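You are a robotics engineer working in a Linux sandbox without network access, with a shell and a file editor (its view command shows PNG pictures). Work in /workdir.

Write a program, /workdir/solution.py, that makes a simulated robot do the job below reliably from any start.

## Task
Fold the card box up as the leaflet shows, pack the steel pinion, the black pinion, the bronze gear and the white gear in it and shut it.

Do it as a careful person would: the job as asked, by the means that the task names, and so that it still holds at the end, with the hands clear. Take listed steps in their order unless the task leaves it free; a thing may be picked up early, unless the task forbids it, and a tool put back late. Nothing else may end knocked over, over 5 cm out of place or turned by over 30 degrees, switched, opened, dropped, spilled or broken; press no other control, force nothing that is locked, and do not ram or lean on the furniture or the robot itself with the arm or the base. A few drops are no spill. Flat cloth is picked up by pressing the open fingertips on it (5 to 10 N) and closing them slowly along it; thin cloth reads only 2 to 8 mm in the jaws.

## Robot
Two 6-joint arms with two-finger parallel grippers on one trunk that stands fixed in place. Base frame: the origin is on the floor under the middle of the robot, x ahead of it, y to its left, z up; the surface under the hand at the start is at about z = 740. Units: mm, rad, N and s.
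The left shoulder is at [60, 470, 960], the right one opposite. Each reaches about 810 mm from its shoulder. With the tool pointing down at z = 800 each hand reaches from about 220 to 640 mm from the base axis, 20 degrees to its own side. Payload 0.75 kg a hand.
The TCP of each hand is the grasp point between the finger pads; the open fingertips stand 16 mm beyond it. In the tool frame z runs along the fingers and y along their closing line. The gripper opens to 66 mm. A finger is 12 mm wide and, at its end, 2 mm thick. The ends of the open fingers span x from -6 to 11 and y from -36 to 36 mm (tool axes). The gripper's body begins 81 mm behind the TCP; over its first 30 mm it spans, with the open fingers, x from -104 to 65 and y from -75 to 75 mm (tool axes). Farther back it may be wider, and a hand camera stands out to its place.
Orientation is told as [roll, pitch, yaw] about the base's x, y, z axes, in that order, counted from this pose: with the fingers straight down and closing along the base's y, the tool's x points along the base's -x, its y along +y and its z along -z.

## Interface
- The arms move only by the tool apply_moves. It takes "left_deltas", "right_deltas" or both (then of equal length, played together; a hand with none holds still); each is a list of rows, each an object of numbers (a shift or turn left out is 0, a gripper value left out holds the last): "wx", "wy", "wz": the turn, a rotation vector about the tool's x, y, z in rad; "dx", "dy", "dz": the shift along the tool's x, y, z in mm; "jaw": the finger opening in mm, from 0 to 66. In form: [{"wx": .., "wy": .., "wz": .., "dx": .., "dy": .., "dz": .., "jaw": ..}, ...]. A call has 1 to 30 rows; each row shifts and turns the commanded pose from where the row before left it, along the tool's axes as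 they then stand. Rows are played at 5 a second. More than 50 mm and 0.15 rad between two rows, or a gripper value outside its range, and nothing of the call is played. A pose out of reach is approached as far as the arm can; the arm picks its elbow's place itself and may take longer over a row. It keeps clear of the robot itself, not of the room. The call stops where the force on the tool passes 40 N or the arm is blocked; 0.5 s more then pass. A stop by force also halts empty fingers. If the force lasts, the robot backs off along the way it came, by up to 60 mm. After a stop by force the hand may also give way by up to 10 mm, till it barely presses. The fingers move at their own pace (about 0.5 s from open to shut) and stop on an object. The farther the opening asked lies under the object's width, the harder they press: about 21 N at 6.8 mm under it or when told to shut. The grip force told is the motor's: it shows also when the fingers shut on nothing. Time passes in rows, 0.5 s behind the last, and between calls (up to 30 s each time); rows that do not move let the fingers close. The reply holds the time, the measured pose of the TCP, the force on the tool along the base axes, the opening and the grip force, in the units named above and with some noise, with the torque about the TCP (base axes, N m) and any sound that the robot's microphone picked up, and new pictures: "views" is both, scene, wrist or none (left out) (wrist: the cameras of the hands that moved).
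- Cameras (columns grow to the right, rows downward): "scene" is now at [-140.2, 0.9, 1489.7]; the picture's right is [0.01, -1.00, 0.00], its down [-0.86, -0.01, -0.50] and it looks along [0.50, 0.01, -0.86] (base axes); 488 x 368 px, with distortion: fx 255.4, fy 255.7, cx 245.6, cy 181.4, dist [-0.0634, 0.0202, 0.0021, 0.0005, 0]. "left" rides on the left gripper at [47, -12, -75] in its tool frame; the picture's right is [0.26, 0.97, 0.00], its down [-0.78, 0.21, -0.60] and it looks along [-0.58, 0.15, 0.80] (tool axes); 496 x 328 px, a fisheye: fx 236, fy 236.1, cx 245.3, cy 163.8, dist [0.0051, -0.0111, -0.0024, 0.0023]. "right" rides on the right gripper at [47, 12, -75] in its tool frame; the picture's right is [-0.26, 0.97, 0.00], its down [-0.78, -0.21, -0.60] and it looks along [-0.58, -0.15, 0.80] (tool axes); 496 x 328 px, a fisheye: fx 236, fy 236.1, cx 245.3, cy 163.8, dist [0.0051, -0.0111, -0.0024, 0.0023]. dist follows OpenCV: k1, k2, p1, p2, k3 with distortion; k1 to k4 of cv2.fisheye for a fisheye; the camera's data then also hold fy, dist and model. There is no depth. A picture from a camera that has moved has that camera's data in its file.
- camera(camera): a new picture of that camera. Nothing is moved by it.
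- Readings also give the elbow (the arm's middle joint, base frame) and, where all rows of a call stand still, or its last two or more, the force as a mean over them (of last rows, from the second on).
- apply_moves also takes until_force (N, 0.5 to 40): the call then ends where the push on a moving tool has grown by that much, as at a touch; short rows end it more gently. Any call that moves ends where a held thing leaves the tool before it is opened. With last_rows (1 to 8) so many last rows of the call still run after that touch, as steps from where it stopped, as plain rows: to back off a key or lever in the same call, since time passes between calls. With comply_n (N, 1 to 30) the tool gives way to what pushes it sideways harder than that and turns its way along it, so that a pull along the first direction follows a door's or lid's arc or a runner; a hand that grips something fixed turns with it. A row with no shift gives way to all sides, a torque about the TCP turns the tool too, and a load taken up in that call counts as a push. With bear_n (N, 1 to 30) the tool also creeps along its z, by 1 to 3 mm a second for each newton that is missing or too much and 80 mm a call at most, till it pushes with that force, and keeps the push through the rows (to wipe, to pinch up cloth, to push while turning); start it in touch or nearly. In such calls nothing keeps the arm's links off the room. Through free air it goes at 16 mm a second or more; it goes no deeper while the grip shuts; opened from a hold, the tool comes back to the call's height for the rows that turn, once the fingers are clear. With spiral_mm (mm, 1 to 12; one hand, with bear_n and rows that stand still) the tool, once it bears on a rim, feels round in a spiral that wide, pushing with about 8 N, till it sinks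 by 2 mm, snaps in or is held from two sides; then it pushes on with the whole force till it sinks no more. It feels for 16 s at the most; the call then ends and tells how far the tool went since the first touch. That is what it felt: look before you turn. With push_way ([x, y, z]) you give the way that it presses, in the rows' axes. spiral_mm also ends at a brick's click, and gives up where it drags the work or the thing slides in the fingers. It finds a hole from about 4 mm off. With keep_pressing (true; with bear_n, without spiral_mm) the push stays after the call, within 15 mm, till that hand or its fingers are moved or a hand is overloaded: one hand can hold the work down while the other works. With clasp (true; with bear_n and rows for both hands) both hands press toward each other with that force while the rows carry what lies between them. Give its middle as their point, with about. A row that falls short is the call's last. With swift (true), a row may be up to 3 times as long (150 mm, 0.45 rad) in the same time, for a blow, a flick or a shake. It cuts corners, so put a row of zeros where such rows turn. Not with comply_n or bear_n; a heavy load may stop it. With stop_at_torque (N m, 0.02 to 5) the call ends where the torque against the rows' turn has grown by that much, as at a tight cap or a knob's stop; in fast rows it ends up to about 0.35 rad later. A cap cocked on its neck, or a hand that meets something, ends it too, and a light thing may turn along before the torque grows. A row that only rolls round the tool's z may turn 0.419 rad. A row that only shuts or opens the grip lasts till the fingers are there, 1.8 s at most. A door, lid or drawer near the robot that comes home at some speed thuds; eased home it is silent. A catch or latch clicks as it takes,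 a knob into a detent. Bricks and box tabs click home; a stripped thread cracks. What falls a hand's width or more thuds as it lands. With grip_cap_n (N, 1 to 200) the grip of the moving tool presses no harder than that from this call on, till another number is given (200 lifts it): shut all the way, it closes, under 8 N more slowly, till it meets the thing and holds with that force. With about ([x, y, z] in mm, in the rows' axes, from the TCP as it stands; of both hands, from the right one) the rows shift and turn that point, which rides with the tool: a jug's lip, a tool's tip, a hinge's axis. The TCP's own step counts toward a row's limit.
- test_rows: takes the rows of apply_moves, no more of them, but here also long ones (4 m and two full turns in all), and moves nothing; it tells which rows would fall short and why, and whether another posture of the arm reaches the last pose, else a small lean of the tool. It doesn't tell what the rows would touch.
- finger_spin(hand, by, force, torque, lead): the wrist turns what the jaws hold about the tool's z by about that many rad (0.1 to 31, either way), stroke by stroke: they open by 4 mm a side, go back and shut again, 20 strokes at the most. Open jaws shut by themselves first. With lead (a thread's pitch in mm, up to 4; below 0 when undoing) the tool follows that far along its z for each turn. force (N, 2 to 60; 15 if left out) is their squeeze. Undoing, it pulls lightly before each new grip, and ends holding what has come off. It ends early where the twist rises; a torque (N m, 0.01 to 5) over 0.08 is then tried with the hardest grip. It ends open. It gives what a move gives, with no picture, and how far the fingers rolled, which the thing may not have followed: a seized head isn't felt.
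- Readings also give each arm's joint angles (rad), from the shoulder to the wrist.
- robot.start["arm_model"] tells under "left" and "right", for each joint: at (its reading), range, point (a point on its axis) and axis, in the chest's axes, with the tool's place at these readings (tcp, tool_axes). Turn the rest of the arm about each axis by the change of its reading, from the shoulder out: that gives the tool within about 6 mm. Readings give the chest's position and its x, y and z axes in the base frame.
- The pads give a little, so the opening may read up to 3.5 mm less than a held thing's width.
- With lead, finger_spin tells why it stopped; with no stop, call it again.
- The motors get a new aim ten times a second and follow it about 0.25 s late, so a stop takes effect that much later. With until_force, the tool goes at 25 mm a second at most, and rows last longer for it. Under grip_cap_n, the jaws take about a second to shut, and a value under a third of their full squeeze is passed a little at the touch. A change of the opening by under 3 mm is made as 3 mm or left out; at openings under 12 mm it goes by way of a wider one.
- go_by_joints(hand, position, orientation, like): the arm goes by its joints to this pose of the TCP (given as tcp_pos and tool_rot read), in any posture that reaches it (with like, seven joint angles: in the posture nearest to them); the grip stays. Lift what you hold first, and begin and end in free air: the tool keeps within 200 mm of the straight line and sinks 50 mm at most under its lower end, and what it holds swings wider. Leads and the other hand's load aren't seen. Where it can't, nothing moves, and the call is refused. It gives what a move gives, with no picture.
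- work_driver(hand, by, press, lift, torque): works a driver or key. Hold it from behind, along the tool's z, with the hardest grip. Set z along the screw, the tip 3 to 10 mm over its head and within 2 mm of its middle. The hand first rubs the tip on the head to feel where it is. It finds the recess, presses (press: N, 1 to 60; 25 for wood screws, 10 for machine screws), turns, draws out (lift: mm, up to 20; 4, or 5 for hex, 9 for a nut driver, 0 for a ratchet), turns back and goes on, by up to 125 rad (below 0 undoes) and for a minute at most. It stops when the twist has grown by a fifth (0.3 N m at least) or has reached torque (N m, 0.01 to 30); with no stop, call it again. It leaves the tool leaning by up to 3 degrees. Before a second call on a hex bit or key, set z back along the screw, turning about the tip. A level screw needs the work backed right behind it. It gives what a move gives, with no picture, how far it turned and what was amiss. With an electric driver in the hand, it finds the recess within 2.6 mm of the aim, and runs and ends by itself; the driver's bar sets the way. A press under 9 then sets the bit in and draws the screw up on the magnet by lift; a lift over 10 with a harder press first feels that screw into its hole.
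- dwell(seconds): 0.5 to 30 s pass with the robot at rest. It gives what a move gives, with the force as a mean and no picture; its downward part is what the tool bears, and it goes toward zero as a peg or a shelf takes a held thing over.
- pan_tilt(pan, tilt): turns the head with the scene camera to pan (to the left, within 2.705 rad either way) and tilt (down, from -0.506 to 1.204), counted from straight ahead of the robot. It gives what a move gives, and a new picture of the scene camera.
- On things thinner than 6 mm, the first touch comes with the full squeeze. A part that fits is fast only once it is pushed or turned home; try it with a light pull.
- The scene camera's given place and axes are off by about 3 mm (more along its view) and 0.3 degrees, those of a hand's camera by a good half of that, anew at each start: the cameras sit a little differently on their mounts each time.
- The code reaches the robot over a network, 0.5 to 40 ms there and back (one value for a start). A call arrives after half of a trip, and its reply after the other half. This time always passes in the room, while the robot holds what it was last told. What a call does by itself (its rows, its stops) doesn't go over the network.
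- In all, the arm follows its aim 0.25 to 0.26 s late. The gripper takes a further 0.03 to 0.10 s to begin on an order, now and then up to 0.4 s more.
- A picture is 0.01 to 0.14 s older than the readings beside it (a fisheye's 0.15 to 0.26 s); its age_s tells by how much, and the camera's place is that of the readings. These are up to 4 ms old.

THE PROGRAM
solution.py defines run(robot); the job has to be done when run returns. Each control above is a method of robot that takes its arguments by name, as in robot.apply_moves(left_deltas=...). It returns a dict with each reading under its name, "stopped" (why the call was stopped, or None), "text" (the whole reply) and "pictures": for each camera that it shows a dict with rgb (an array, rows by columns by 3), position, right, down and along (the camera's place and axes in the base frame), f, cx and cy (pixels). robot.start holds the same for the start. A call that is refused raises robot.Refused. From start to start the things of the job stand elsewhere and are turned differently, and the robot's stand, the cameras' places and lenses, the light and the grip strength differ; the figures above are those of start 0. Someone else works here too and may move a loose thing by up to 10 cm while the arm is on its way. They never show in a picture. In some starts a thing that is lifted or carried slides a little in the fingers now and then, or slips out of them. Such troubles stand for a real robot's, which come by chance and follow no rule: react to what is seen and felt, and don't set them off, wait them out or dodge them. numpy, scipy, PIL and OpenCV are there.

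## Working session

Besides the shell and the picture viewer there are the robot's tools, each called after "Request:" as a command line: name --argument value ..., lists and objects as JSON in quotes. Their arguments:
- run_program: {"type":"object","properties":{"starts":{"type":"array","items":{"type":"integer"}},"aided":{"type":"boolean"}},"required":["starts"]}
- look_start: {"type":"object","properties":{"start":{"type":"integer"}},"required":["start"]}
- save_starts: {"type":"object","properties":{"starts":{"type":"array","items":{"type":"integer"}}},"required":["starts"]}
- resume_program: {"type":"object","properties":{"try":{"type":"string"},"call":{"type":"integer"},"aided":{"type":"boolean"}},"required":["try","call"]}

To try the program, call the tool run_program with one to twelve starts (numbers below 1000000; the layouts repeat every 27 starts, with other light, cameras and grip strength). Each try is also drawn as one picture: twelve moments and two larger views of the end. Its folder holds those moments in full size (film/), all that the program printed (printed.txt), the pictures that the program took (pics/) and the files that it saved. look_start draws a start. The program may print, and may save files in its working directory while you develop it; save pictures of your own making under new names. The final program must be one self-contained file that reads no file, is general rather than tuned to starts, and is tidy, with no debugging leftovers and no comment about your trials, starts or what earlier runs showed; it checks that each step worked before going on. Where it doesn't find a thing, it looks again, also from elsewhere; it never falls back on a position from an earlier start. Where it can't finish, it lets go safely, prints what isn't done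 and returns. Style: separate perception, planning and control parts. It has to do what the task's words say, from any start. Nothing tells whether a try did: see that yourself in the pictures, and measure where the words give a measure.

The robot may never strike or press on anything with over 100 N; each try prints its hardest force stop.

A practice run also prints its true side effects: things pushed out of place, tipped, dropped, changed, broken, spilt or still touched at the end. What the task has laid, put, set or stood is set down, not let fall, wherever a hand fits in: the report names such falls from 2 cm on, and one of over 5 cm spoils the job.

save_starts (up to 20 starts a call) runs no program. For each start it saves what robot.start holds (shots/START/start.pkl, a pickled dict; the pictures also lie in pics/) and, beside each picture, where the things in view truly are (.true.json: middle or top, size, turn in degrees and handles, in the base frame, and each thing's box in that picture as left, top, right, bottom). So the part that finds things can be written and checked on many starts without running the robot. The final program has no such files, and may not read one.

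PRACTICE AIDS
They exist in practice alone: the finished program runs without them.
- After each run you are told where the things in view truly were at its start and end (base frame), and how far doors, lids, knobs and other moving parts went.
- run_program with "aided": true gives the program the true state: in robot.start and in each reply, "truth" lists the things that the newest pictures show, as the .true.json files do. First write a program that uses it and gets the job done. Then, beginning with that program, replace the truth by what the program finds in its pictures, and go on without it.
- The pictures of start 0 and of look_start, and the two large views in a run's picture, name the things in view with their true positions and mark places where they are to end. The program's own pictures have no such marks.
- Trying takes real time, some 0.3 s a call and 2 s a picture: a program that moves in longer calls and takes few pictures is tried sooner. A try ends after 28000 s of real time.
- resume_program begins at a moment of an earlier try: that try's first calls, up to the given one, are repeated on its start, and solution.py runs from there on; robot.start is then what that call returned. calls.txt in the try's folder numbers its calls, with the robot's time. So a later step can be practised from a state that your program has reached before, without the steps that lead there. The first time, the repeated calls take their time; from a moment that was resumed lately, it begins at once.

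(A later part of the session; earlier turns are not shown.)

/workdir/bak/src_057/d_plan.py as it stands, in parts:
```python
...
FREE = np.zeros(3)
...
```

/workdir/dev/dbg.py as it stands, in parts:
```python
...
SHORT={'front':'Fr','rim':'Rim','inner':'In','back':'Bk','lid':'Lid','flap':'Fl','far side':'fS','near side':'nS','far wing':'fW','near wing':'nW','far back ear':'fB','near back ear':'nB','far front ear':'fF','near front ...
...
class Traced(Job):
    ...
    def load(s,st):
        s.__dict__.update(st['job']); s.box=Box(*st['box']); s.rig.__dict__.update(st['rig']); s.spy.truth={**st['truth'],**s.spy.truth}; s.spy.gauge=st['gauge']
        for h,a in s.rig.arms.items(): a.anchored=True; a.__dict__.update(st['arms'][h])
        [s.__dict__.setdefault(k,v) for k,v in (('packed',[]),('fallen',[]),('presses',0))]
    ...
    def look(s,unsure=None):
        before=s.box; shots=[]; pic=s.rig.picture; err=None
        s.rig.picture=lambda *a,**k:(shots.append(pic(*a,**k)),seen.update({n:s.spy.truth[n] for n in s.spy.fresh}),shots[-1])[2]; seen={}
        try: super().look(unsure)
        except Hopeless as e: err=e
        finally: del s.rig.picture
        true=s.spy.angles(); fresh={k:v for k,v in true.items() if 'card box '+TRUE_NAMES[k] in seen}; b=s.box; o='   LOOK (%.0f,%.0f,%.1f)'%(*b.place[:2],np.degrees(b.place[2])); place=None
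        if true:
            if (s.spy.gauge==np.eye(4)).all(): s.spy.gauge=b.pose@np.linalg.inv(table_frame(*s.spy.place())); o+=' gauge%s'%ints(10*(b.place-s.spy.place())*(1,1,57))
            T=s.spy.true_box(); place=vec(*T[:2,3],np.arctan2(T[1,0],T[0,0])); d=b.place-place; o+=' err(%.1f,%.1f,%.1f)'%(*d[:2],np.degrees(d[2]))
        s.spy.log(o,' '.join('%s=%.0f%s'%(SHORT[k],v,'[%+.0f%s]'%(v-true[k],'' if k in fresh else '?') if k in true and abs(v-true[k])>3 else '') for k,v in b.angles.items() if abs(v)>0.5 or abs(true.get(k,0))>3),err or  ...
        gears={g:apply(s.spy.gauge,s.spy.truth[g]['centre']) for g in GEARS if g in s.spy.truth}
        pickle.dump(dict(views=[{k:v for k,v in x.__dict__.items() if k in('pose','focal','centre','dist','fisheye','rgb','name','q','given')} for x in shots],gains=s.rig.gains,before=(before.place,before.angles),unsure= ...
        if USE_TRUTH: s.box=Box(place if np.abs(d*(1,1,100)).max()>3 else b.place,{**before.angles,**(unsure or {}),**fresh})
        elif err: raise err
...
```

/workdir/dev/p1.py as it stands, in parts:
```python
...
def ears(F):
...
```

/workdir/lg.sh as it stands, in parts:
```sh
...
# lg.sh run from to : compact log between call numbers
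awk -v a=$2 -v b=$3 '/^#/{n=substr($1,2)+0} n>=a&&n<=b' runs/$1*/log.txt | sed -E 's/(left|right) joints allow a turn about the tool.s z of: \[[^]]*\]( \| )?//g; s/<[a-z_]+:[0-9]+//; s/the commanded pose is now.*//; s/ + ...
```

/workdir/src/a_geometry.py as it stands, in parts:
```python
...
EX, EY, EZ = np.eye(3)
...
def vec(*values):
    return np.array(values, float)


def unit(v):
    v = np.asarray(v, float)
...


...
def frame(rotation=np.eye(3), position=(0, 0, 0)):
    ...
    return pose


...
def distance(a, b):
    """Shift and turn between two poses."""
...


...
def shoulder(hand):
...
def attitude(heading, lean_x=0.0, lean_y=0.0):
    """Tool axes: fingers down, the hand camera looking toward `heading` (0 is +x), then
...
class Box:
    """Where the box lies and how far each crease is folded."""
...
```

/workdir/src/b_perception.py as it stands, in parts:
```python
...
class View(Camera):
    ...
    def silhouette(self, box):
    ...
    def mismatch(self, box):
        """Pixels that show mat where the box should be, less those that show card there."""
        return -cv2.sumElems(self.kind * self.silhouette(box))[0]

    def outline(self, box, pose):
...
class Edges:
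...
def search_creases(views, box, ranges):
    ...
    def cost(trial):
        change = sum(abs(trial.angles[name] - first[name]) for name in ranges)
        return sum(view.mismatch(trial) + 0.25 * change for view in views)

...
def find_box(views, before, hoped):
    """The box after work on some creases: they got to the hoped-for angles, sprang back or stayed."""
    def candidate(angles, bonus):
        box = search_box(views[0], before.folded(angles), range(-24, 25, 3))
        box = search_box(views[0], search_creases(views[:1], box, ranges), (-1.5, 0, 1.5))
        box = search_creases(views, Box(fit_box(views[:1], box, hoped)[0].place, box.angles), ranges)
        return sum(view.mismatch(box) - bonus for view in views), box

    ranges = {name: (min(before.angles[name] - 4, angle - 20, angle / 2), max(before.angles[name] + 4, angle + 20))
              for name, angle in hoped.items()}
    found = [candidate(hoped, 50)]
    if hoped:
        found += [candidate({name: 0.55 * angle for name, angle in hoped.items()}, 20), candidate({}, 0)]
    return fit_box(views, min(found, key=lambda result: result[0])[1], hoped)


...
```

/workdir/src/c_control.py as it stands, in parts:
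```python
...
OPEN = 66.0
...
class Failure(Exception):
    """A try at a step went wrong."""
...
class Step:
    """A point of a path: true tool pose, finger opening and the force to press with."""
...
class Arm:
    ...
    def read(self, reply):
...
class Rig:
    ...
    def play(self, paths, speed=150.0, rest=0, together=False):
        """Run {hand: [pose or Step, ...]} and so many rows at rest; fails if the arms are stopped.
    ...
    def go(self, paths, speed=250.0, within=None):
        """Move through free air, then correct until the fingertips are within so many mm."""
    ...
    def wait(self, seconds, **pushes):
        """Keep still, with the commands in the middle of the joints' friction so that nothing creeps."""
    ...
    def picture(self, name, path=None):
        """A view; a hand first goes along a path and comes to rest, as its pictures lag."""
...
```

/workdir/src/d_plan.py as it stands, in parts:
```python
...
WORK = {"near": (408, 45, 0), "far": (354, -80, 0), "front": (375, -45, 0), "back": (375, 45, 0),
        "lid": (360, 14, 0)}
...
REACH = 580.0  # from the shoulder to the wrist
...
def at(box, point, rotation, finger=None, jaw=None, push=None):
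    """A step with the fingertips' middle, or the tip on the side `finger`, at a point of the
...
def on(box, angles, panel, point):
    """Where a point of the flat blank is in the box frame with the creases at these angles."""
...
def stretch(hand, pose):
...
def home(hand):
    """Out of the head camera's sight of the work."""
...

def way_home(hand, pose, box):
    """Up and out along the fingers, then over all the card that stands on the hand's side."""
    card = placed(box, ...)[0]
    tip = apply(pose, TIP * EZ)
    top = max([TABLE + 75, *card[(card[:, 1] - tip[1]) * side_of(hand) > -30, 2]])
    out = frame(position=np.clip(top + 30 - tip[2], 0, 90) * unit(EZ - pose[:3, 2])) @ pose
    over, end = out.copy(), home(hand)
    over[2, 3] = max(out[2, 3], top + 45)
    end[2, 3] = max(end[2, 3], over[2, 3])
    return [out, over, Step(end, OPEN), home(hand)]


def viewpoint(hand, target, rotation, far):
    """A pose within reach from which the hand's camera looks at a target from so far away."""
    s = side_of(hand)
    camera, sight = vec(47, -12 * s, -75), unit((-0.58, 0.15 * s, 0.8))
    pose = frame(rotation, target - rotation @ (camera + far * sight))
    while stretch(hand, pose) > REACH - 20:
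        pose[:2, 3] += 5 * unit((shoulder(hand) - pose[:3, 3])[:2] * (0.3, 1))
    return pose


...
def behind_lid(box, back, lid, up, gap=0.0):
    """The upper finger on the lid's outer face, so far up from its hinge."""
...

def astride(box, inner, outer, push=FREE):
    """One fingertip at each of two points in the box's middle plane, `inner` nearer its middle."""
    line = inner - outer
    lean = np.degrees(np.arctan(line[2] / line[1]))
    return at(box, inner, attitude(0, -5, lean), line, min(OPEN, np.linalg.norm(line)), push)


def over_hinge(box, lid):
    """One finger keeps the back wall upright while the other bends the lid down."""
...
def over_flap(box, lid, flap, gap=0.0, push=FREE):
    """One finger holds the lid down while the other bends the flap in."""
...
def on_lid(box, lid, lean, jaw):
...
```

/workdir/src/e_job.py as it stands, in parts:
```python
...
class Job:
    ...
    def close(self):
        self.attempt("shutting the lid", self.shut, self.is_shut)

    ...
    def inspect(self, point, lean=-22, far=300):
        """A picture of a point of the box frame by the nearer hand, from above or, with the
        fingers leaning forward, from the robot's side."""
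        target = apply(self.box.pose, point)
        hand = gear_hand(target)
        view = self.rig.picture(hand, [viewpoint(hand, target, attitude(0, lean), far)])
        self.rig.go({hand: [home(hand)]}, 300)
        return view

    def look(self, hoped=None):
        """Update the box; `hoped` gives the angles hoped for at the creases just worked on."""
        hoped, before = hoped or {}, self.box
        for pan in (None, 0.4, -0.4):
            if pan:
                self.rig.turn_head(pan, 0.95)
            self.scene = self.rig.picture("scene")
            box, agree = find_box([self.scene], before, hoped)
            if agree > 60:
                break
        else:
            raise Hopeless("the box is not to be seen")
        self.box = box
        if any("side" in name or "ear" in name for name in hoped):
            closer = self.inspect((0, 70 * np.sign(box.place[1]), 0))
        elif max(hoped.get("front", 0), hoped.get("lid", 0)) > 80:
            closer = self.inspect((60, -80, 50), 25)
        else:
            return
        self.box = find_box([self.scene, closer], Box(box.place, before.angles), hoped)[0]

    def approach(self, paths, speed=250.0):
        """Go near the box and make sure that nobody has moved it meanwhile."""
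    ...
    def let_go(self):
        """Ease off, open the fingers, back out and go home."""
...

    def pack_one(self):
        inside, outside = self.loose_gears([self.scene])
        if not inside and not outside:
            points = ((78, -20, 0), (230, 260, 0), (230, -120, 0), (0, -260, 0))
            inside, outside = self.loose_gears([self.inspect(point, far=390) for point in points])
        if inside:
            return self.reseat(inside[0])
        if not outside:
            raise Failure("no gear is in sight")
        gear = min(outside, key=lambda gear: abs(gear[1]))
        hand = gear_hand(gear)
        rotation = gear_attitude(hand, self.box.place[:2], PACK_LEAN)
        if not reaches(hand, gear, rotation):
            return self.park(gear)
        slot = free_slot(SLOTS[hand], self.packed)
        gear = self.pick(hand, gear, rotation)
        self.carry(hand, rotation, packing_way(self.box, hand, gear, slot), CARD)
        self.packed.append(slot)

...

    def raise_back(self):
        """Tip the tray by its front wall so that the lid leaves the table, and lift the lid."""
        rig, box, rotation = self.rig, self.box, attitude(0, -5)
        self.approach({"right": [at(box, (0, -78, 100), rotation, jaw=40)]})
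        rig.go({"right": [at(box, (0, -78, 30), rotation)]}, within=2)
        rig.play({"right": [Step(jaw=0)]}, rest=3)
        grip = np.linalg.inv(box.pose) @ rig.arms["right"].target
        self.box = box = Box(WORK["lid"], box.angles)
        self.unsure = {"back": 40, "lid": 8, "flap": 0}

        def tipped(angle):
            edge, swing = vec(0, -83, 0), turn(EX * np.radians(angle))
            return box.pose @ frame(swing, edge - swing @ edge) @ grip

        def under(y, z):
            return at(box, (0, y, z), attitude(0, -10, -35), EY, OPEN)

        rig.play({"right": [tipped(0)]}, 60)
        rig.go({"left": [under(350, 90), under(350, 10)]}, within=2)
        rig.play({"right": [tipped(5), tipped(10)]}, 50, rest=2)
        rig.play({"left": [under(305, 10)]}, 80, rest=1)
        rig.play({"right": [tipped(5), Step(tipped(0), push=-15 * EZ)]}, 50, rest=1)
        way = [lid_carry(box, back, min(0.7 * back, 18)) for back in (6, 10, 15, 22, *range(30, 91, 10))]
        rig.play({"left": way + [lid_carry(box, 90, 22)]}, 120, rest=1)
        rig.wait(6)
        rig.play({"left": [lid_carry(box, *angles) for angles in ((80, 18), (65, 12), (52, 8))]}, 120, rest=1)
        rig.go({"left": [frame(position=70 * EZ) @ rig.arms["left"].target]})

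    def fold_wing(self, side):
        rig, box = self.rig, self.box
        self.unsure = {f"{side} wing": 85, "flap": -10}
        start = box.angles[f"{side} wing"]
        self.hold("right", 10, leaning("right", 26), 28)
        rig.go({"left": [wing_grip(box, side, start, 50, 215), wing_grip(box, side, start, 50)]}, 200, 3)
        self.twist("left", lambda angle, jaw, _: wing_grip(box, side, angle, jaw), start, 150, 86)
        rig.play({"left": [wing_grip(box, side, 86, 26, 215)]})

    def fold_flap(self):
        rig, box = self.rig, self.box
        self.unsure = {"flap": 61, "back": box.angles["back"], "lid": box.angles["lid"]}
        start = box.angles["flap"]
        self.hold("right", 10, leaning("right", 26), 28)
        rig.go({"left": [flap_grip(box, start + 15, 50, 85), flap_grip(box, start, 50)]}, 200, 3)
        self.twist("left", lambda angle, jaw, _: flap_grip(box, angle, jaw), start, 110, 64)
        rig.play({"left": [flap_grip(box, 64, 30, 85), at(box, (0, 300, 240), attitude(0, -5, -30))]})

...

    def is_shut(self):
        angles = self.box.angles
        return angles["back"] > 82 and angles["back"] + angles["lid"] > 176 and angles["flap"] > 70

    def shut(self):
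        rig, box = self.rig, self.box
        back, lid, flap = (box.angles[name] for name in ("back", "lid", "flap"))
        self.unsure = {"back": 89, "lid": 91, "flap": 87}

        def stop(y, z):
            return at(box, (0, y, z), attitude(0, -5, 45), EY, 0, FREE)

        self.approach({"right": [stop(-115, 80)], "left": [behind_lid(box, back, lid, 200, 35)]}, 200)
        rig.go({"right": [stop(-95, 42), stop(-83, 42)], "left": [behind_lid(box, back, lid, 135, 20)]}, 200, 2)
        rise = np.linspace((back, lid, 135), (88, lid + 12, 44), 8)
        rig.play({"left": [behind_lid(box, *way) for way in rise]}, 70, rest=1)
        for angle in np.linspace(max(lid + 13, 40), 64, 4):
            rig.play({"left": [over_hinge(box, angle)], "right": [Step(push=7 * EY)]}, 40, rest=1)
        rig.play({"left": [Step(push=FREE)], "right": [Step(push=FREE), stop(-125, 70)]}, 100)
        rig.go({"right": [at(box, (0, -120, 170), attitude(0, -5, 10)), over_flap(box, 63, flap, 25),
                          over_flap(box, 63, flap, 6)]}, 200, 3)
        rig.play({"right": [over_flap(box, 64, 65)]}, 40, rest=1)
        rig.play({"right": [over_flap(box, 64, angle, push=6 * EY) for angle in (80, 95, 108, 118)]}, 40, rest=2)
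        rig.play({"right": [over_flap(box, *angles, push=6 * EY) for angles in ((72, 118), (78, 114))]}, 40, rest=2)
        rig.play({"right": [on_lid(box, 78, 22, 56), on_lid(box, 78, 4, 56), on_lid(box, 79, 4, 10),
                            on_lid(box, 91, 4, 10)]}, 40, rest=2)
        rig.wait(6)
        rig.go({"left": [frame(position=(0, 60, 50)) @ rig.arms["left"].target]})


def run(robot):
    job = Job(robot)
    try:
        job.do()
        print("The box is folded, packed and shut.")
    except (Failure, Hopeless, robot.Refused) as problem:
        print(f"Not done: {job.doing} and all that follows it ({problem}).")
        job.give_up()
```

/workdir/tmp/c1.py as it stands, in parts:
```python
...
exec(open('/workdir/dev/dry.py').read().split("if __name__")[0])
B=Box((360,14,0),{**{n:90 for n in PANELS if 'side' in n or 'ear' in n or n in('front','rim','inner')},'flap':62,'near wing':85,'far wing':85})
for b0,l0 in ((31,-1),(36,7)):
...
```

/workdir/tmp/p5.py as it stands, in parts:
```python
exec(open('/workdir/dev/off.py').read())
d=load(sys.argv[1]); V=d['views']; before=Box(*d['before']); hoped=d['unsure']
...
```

View /workdir/tmp/o.png

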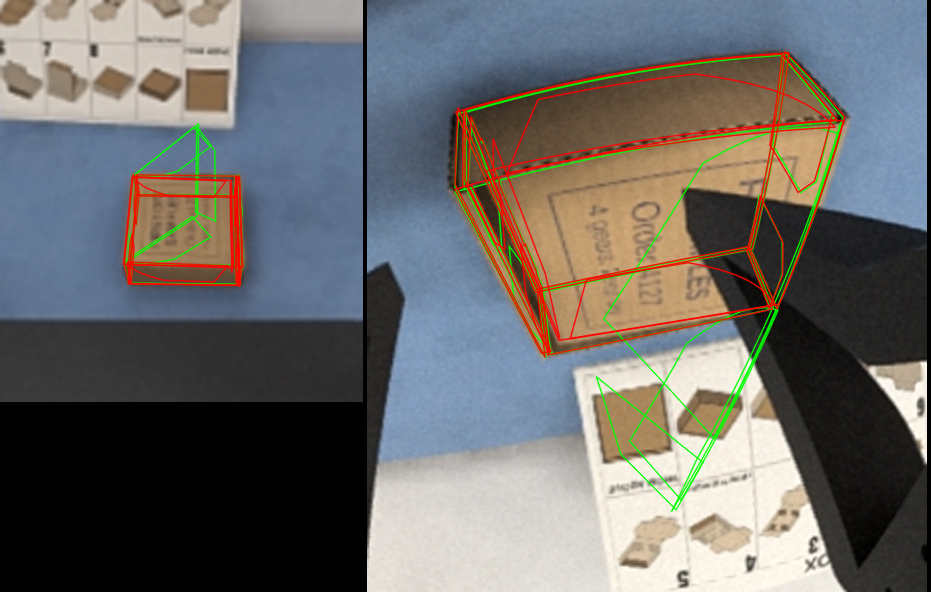

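```bash
cd /workdir && grep -B14 -A22 "^!!" runs/065_start201/log.txt | head -40 | sed -E 's/<[a-z_]+:[0-9]+//; s/the commanded pose is now.*//' | cut -c1-170; python3 - <<'E'
import glob,re
# largest force readings per code line over all runs
import pickle,numpy as np,collections
M=collections.defaultdict(list)
for f in glob.glob('runs/06[35]_*/joints.pkl'):
    m={}
    for j in pickle.load(open(f,'rb')):
        k=(j['where'].split(':')[0]+'<'+j['where'].split('<')[-1].split(':')[0],j['hand']); m[k]=max(m.get(k,0),np.linalg.norm(j['force']))
    for k,v in m.items(): M[k].append(v)
for k,v in sorted(M.items(),key=lambda kv:-max(kv[1]))[:14]: print(k,np.sort(v)[-5:].round())
E
```

```text
#108 put:1251  L(334,235,18) e(-1,0,-2) F(7,0,-7) j23  
#109 put:1251  L(336,236,20) e(1,0,0) F(10,0,-8) j23 br(570,433,756,1) 
#110 put:1254  L(334,236,13) e(-1,1,-1) F(7,1,6) j23 br(567,433,750,0) 
#111 put:1255  L(339,235,19) e(5,-1,6) F(5,0,-6) j35  
#112 put:1256  L(337,236,89) e(2,0,2) F(-2,0,-7) j35  
#113 let_go:1183  L(337,236,90) e(2,0,3) F(-1,0,-8) j35  
#114 let_go:1185  L(103,393,171) e(-1,-1,1) F(10,1,-2) j66  
#115 look:1132 pic scene  
   LOOK (313,112,16.6) err(0.1,-0.0,0.0)  
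#116 approach:1149  L(-2,178,85) e(-2,3,-5) F(-6,5,3) j0 R(0,-112,90) e(0,-2,-0) F(-8,-11,0) j0  
#117 approach:1150 pic scene  
#118 drag:1209  L(-1,178,14) e(-2,3,-2) F(1,-1,4) j0 R(-3,-111,15) e(-3,-1,-1) F(2,2,4) j0  
#119 drag:1210  L(-2,179,4) e(-3,4,-2) F(-4,4,21) j0 R(-4,-110,5) e(-3,-1,-1) F(-2,-4,12) j0  
#120 drag:1218  L(-1,177,5) e(-69,44,3) F(7,-4,1) j0 R(-5,-114,5) e(-25,37,-0) F(-2,-5,2) j0 box(361,76,10,0) stopped in row 8 (left hand): the force on the tool passed i
!!  stopped in row 8 (left hand): the force on the tool passed its limit at 40 N (the readings are from after the stop); 
#121 let_go:1183  L(0,177,5) e(0,0,-0) F(4,-2,1) j0  
#122 let_go:1185  L(18,445,171) e(-2,0,1) F(10,1,1) j66  
#123 let_go:1183  R(-6,-112,5) e(-2,3,1) F(-4,-4,1) j0  
#124 let_go:1185  R(-167,-574,171) e(-1,4,1) F(8,-1,-1) j66  
#125 let_go:1187 go_by_joints  
#126 let_go:1187 go_by_joints  
#127 look:1132 pic scene  
   LOOK (359,80,10.2) err(0.4,0.9,-0.2)  
== 127 t205 folding the near side up
#128 approach:1149  L(1,200,87) e(0,0,-3) F(-5,3,2) j0 R(0,-110,89) e(-1,-1,-1) F(-9,-10,-0) j0  
#129 approach:1150 pic scene  
#130 drag:1209  L(-3,201,14) e(-4,1,-2) F(3,0,4) j0 R(-2,-111,15) e(-2,-1,-1) F(2,2,4) j0  
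#131 drag:1210  L(-3,202,4) e(-3,1,-2) F(-3,2,12) j0 R(-3,-111,4) e(-3,-1,-2) F(-4,-7,11) j0  
#132 drag:1218  L(7,200,4) e(0,0,1) F(-13,5,13) j0 R(-4,-114,5) e(0,-2,0) F(3,5,-1) j0 box(406,42,2,0) 
#133 drag:1219  L(7,200,33) e(1,0,-1) F(3,-1,-7) j0 R(-5,-112,32) e(-1,0,-2) F(-1,0,-5) j0  
#134 let_go:1183  L(7,200,34) e(1,0,-0) F(4,-3,-6) j0  
#135 let_go:1185  L(-92,478,171) e(-2,0,1) F(9,0,-0) j66  
#136 let_go:1183  R(-3,-111,35) e(0,1,1) F(4,3,-3) j0  
#137 let_go:1185  R(-119,-562,172) e(1,0,2) F(8,-1,2) j66  
#138 look:1132 pic scene  
   LOOK (406,46,1.8) err(-0.1,0.4,0.4)  
#139 fold_side:1389  R(-62,-130,98) e(-2,-1,-2) F(-7,-7,-0) j66  
--
#586 shut:1589 dwell L(-6,63,55) e(-2,1,-3) F(-1,1,-2) j53 R(-6,-40,54) e(-1,0,1) F(1,3,1) j10  
#587 shut:1590  L(-5,119,108) e(-3,-3,-0) F(8,-5,-6) j53 bl(328,-16,752,0) 
('pry<fold_side', 'right') [33. 33. 34. 34. 35.]
('twist<fold_wing', 'right') [30. 30. 30. 32. 33.]
('hold<fold_flap', 'right') [31. 31. 32. 32. 33.]
('hold<fold_wing', 'right') [32. 32. 32. 33. 33.]
('hold<fold_ears', 'right') [30. 32. 32. 32. 33.]
('twist<fold_ears', 'right') [28. 28. 29. 30. 32.]
('twist<fold_ears', 'left') [28. 28. 28. 29. 31.]
('roll_front<lock_front', 'left') [28. 28. 28. 29. 30.]
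('pry<raise_front', 'left') [29. 29. 29. 30. 30.]
('hold<fold_ears', 'left') [28. 29. 29. 30. 30.]
('pry<fold_side', 'left') [28. 29. 29. 29. 30.]
('fold_side<fold_side', 'right') [28. 28. 29. 29. 29.]
('twist<fold_flap', 'right') [28. 28. 29. 29. 29.]
('hold<roll_front', 'left') [29. 29. 29. 29. 29.]
```

```bash
cd /workdir && python3 - <<'E'
def edit(p,*pairs):
    s=open(p).read()
    for a,b in pairs:
        assert s.count(a)==1,(p,a,s.count(a))
        s=s.replace(a,b)
    open(p,'w').write(s)
edit('src/b_perception.py',
('''        """Pixels that show mat where the box should be, less those that show card there."""
        return -cv2.sumElems(self.kind * self.silhouette(box))[0]
''','''        """The area (mm2) that shows mat where the box should be, less that which shows card there."""
        pixel = np.linalg.norm(self.pose[:3, 3] - box.pose[:3, 3]) / self.focal[0]
        return -cv2.sumElems(self.kind * self.silhouette(box))[0] * pixel ** 2

    def single_out(self, box):
        """Disregard things of the card's colour that do not join the box, such as the leaflet's drawings."""
        patches = cv2.connectedComponents(np.uint8(self.kind > 0))[1]
        self.kind[(patches > 0) & ~np.isin(patches, patches[self.silhouette(box) > 0])] = 0
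'''),
('view.mismatch(trial) + 0.25 * change for view in views','view.mismatch(trial) for view in views) + 3 * (change'),
('candidate(hoped, 50)','candidate(hoped, 600)'),
('hoped.items()}, 20)','hoped.items()}, 250)'),
('return sum(view.mismatch(box) - bonus for view in views), box','return sum(view.mismatch(box) for view in views) - bonus, box'),
)
edit('src/b_perception.py',('+ 3 * (change)','+ 3 * change'))
edit('src/d_plan.py',
('''def way_home(hand, pose, box):''','''def drawn_in(hand, pose, reach):
    """The pose, moved toward the shoulder as far as the arm's reach demands."""
    pose = pose.copy()
    while stretch(hand, pose) > reach:
        pose[:2, 3] += 5 * unit((shoulder(hand) - pose[:3, 3])[:2] * (0.3, 1))
    return pose


def way_home(hand, pose, box):'''),
('''    return [out, over, Step(end, OPEN), home(hand)]''','''    return [drawn_in(hand, out, REACH + 12), drawn_in(hand, over, REACH + 12), Step(end, OPEN), home(hand)]'''),
('''    pose = frame(rotation, target - rotation @ (camera + far * sight))
    while stretch(hand, pose) > REACH - 20:
        pose[:2, 3] += 5 * unit((shoulder(hand) - pose[:3, 3])[:2] * (0.3, 1))
    return pose
''','''    return drawn_in(hand, frame(rotation, target - rotation @ (camera + far * sight)), REACH - 20)
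'''),
('''def astride(''','''def behind_wall(box, back, gap=0.0):
    """The shut fingers on the back wall's outer face, or so far behind it and higher."""
    point = on(box, {"back": back}, "back", (0, 121.5, 0)) + gap * vec(0, 1, 0.5)
    return at(box, point, attitude(0, -5, -48), -EY, 0, FREE)


def astride('''),
)
edit('src/e_job.py',
('''        view = self.rig.picture(hand, [viewpoint(hand, target, attitude(0, lean), far)])
        self.rig.go({hand: [home(hand)]}, 300)
''','''        pose, over_home = viewpoint(hand, target, attitude(0, lean), far), home(hand)
        over_home[2, 3] = max(over_home[2, 3], pose[2, 3])
        view = self.rig.picture(hand, [over_home, pose])
        self.rig.go({hand: [over_home, home(hand)]}, 300)
'''),
('''any("side" in name or "ear" in name for name in hoped)''','''any(name.endswith((" side", " ear")) for name in hoped)'''),
('''        self.box = find_box([self.scene, closer]''','''        closer.single_out(box)
        self.box = find_box([self.scene, closer]'''),
)
s=open('src/e_job.py').read()
a=s.index('    def is_shut(self):'); b=s.index('def run(robot):')
s=s[:a]+'''    def is_shut(self):
        angles = self.box.angles
        tucked = min(angles[name] for name in ("flap", "near wing", "far wing")) > 65
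        return tucked and angles["back"] > 82 and angles["back"] + angles["lid"] > 175

    def lower_lid(self):
        """Set the back wall upright, against the right hand as a stop, and only then bend the
        lid down, or its wings would jam on the ears. The left hand keeps it there."""
        rig, box = self.rig, self.box
        back, lid = box.angles["back"], box.angles["lid"]

        def stop(y, z):
            return at(box, (0, y, z), attitude(0, -5, 45), EY, 0, FREE)

        if back + lid < 80:
            near = [behind_lid(box, back, lid, 200, 35), behind_lid(box, back, lid, 135, 20)]
            rise = [behind_lid(box, *way) for way in np.linspace((back, lid, 135), (88, lid + 12, 44), 8)]
        else:
            near = [behind_wall(box, back, 80), behind_wall(box, back, 25)]
            rise = [behind_wall(box, angle) for angle in np.linspace(back, 89, 5)]
        self.approach({"right": [stop(-115, 80)], "left": near[:1]}, 200)
        rig.go({"right": [stop(-95, 42), stop(-83, 42)], "left": near[1:]}, 200, 2)
        rig.play({"left": rise}, 70, rest=1)
        for angle in np.linspace(np.clip(lid + 13, 40, 55), 64, 4):
            rig.play({"left": [over_hinge(box, angle)], "right": [Step(push=7 * EY)]}, 40, rest=1)
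        rig.play({"left": [Step(push=FREE)], "right": [Step(push=FREE), stop(-125, 70)]}, 100)

    def tuck_flap(self):
        """Bend the flap well under the lid and lower it past the inner wall's edge."""
        rig, box = self.rig, self.box
        flap = min(box.angles["flap"], 75)
        rig.go({"right": [at(box, (0, -120, 170), attitude(0, -5, 10)), over_flap(box, 63, flap, 25),
                          over_flap(box, 63, flap, 6)]}, 200, 3)
        rig.play({"right": [over_flap(box, 64, max(flap, 65))]}, 40, rest=1)
        rig.play({"right": [over_flap(box, 64, angle, push=6 * EY) for angle in (80, 95, 108, 118)]}, 40, rest=2)
        rig.play({"right": [over_flap(box, *angles, push=6 * EY) for angles in ((72, 118), (78, 114))]}, 40, rest=2)
        rig.play({"right": [on_lid(box, 78, 22, 56), on_lid(box, 78, 4, 56), on_lid(box, 79, 4, 10)]}, 40)

    def shut(self):
        self.fetch()
        rig, angles = self.rig, self.box.angles
        self.unsure = {"back": 89, "lid": 91, "flap": 87, "near wing": 88, "far wing": 88}
        ajar = angles["back"] > 80 and angles["lid"] > 79
        if ajar:
            self.approach({"right": [on_lid(self.box, 68, 4, 10)]})
        else:
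            self.lower_lid()
            self.tuck_flap()
        rig.play({"right": [on_lid(self.box, 90.5 if ajar else 89.5, 4, 10)]}, 40, rest=2)
        rig.wait(6)
        if not ajar:
            rig.go({"left": [frame(position=(0, 60, 50)) @ rig.arms["left"].target]})


'''+s[b:]
a=s.index('    def raise_back(self):'); b=s.index('        self.unsure = {"back": 40')
s=s[:a]+'''    def slide_tray(self):
        """Grip the locked front wall and slide the tray to where the lid is worked on; gives
        the hand's pose in the box frame."""
        rig, box, rotation = self.rig, self.box, attitude(0, -5)
        self.approach({"right": [at(box, (0, -78, 100), rotation, jaw=40)]})
        rig.go({"right": [at(box, (0, -78, 30), rotation)]}, within=2)
        rig.play({"right": [Step(jaw=0)]}, rest=3)
        if rig.arms["right"].opening < 3:
            raise Failure("the front wall is not in the fingers")
        grip = np.linalg.inv(box.pose) @ rig.arms["right"].target
        self.box = Box(WORK["lid"], box.angles)
        rig.play({"right": [self.box.pose @ grip]}, 60)
        return grip

    def fetch(self):
        """Slide the tray back if it has strayed."""
        shift, swing = distance(self.box.pose, Box(WORK["lid"]).pose)
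        if shift > 30 or swing > 0.14:
            self.slide_tray()
            self.let_go()
            self.look()

    def raise_back(self):
        """Tip the tray by its front wall so that the lid leaves the table, and lift the lid."""
        grip = self.slide_tray()
        rig, box = self.rig, self.box
'''+s[b:]
s=s.replace('''        rig.play({"right": [tipped(0)]}, 60)\n''','')
s=s.replace('''    def fold_wing(self, side):\n''','''    def fold_wing(self, side):\n        self.fetch()\n''').replace('''    def fold_flap(self):\n''','''    def fold_flap(self):\n        self.fetch()\n''')
s=s.replace('''    def pack_one(self):\n''','''    def pack_one(self):\n        self.fetch()\n''')
open('src/e_job.py','w').write(s)
E
grep -h "raise_back:15[01]" runs/065_start*/log.txt | grep -o "j[0-9]*" | sort | uniq -c
cat > tmp/p2.py <<'E'
# batch errors of the look: p2.py filter runs...
exec(open('/workdir/dev/off.py').read())
files=sum([sorted(glob.glob('runs/%s/look_*.pkl'%a)) for a in sys.argv[2:]],[])
for f in files:
    d=load(f); hoped=d['unsure'] or {}; V=d['views']
    if sys.argv[1] not in d['doing'] or not hoped: continue
    if 'shutting' in d['doing']: hoped={**hoped,'near wing':88,'far wing':88}
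    before=Box(*d['before']); b,agree=find_box(V[:1],before,hoped)
    if len(V)>1 and 'wing' not in d['doing']: V[1].single_out(b); b=find_box(V,Box(b.place,before.angles),hoped)[0]
    e=b.place-d['place']; true=d['true']
    print(f[5:].replace('/look','').replace('.pkl',''),d['doing'][:22],agree,'err(%.1f,%.1f,%.1f)'%(*e[:2],np.degrees(e[2])),' '.join('%s=%.0f%s'%(SHORT[k],v,'[%+.0f%s]'%(v-true[k],'' if k in d['fresh'] else '?') if k in true and abs(v-true[k])>2 else '') for k,v in b.angles.items() if k in hoped),flush=True)
E
python3 tmp/p2.py shutting '065*' 064* 063_start1
```

```text
      8 j39
     35 j40
      4 j41
065_start0_579 shutting the lid 210 err(0.3,-0.6,0.6) Bk=88 Lid=92[-2] Fl=87 fW=88 nW=88
065_start144_600 shutting the lid 202 err(0.4,-0.7,-0.3) Bk=88 Lid=92[-2] Fl=87 fW=88 nW=88
065_start172_573 shutting the lid 189 err(0.7,-0.8,-0.2) Bk=87 Lid=93 Fl=87 fW=88 nW=88
065_start201_595 shutting the lid 208 err(0.3,-0.4,-0.1) Bk=89 Lid=91 Fl=87 fW=88 nW=88
065_start201_605 shutting the lid 197 err(0.3,-0.4,-0.2) Bk=89 Lid=91 Fl=87 fW=88 nW=88
065_start201_615 shutting the lid 195 err(0.2,-0.2,-0.2) Bk=89 Lid=91 Fl=87 fW=88 nW=88
065_start258_553 shutting the lid 208 err(0.3,-0.9,-0.6) Bk=88 Lid=92 Fl=87 fW=88 nW=88
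065_start29_607 shutting the lid 232 err(1.1,0.1,0.3) Bk=88 Lid=92[-3] Fl=87 fW=88 nW=88
065_start29_617 shutting the lid 226 err(1.4,-0.5,0.2) Bk=87 Lid=93 Fl=87 fW=88 nW=88
065_start29_627 shutting the lid 245 err(1.4,-0.4,0.2) Bk=87 Lid=93 Fl=87 fW=88 nW=88
065_start314_585 shutting the lid 211 err(-0.5,0.2,0.2) Bk=88 Lid=92 Fl=87 fW=88 nW=88
065_start314_595 shutting the lid 239 err(-0.5,0.1,0.1) Bk=88 Lid=92 Fl=87 fW=88 nW=88
065_start314_605 shutting the lid 243 err(-0.6,0.0,0.2) Bk=87 Lid=92 Fl=87 fW=88 nW=88
065_start58_570 shutting the lid 185 err(-0.5,-1.0,-0.3) Bk=88 Lid=92 Fl=87 fW=88 nW=88
065_start87_576 shutting the lid 200 err(0.5,-0.2,-0.3) Bk=88 Lid=92 Fl=87 fW=88 nW=88
064_start1_580 shutting the lid 234 err(1.0,-0.1,0.5) Bk=88 Lid=92 Fl=87 fW=88 nW=88
063_start1_560 shutting the lid 304 err(1.3,-0.1,0.7) Bk=33 Lid=1 Fl=62 fW=90[+4] nW=88[+2]
063_start1_571 shutting the lid 307 err(1.1,-0.3,0.7) Bk=33 Lid=0 Fl=62 fW=89[+3] nW=87[+2]
063_start1_582 shutting the lid 305 err(1.2,-0.0,0.7) Bk=33 Lid=1 Fl=62 fW=90[+4] nW=87[+2]
```

```bash
cd /workdir && ls && wc -l src/*.py && cat build.py
```

```text
bak
build.py
dev
lg.sh
mont.py
pics
runs
shots
solution.py
src
start0
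tmp
tools_up.py
  224 src/a_geometry.py
  297 src/b_perception.py
  231 src/c_control.py
  281 src/d_plan.py
  631 src/e_job.py
 1664 total
#!/usr/bin/env python3
# build.py [exp.py [state.pkl ...]] : concatenates src (+ dev helpers and an experiment) into solution.py
import sys,glob,base64,pickle,os
s=''.join(open(f).read() for f in sorted(glob.glob('/workdir/src/*.py')))
if len(sys.argv)>1:
    s+='\n\n'+open('/workdir/dev/dbg.py').read()
    s+='\nSTATE=%r\n'%[os.path.abspath(f) for f in sys.argv[2:]]
    s+=open(sys.argv[1]).read()
compile(s,'solution.py','exec'); open('/workdir/solution.py','w').write(s)
```

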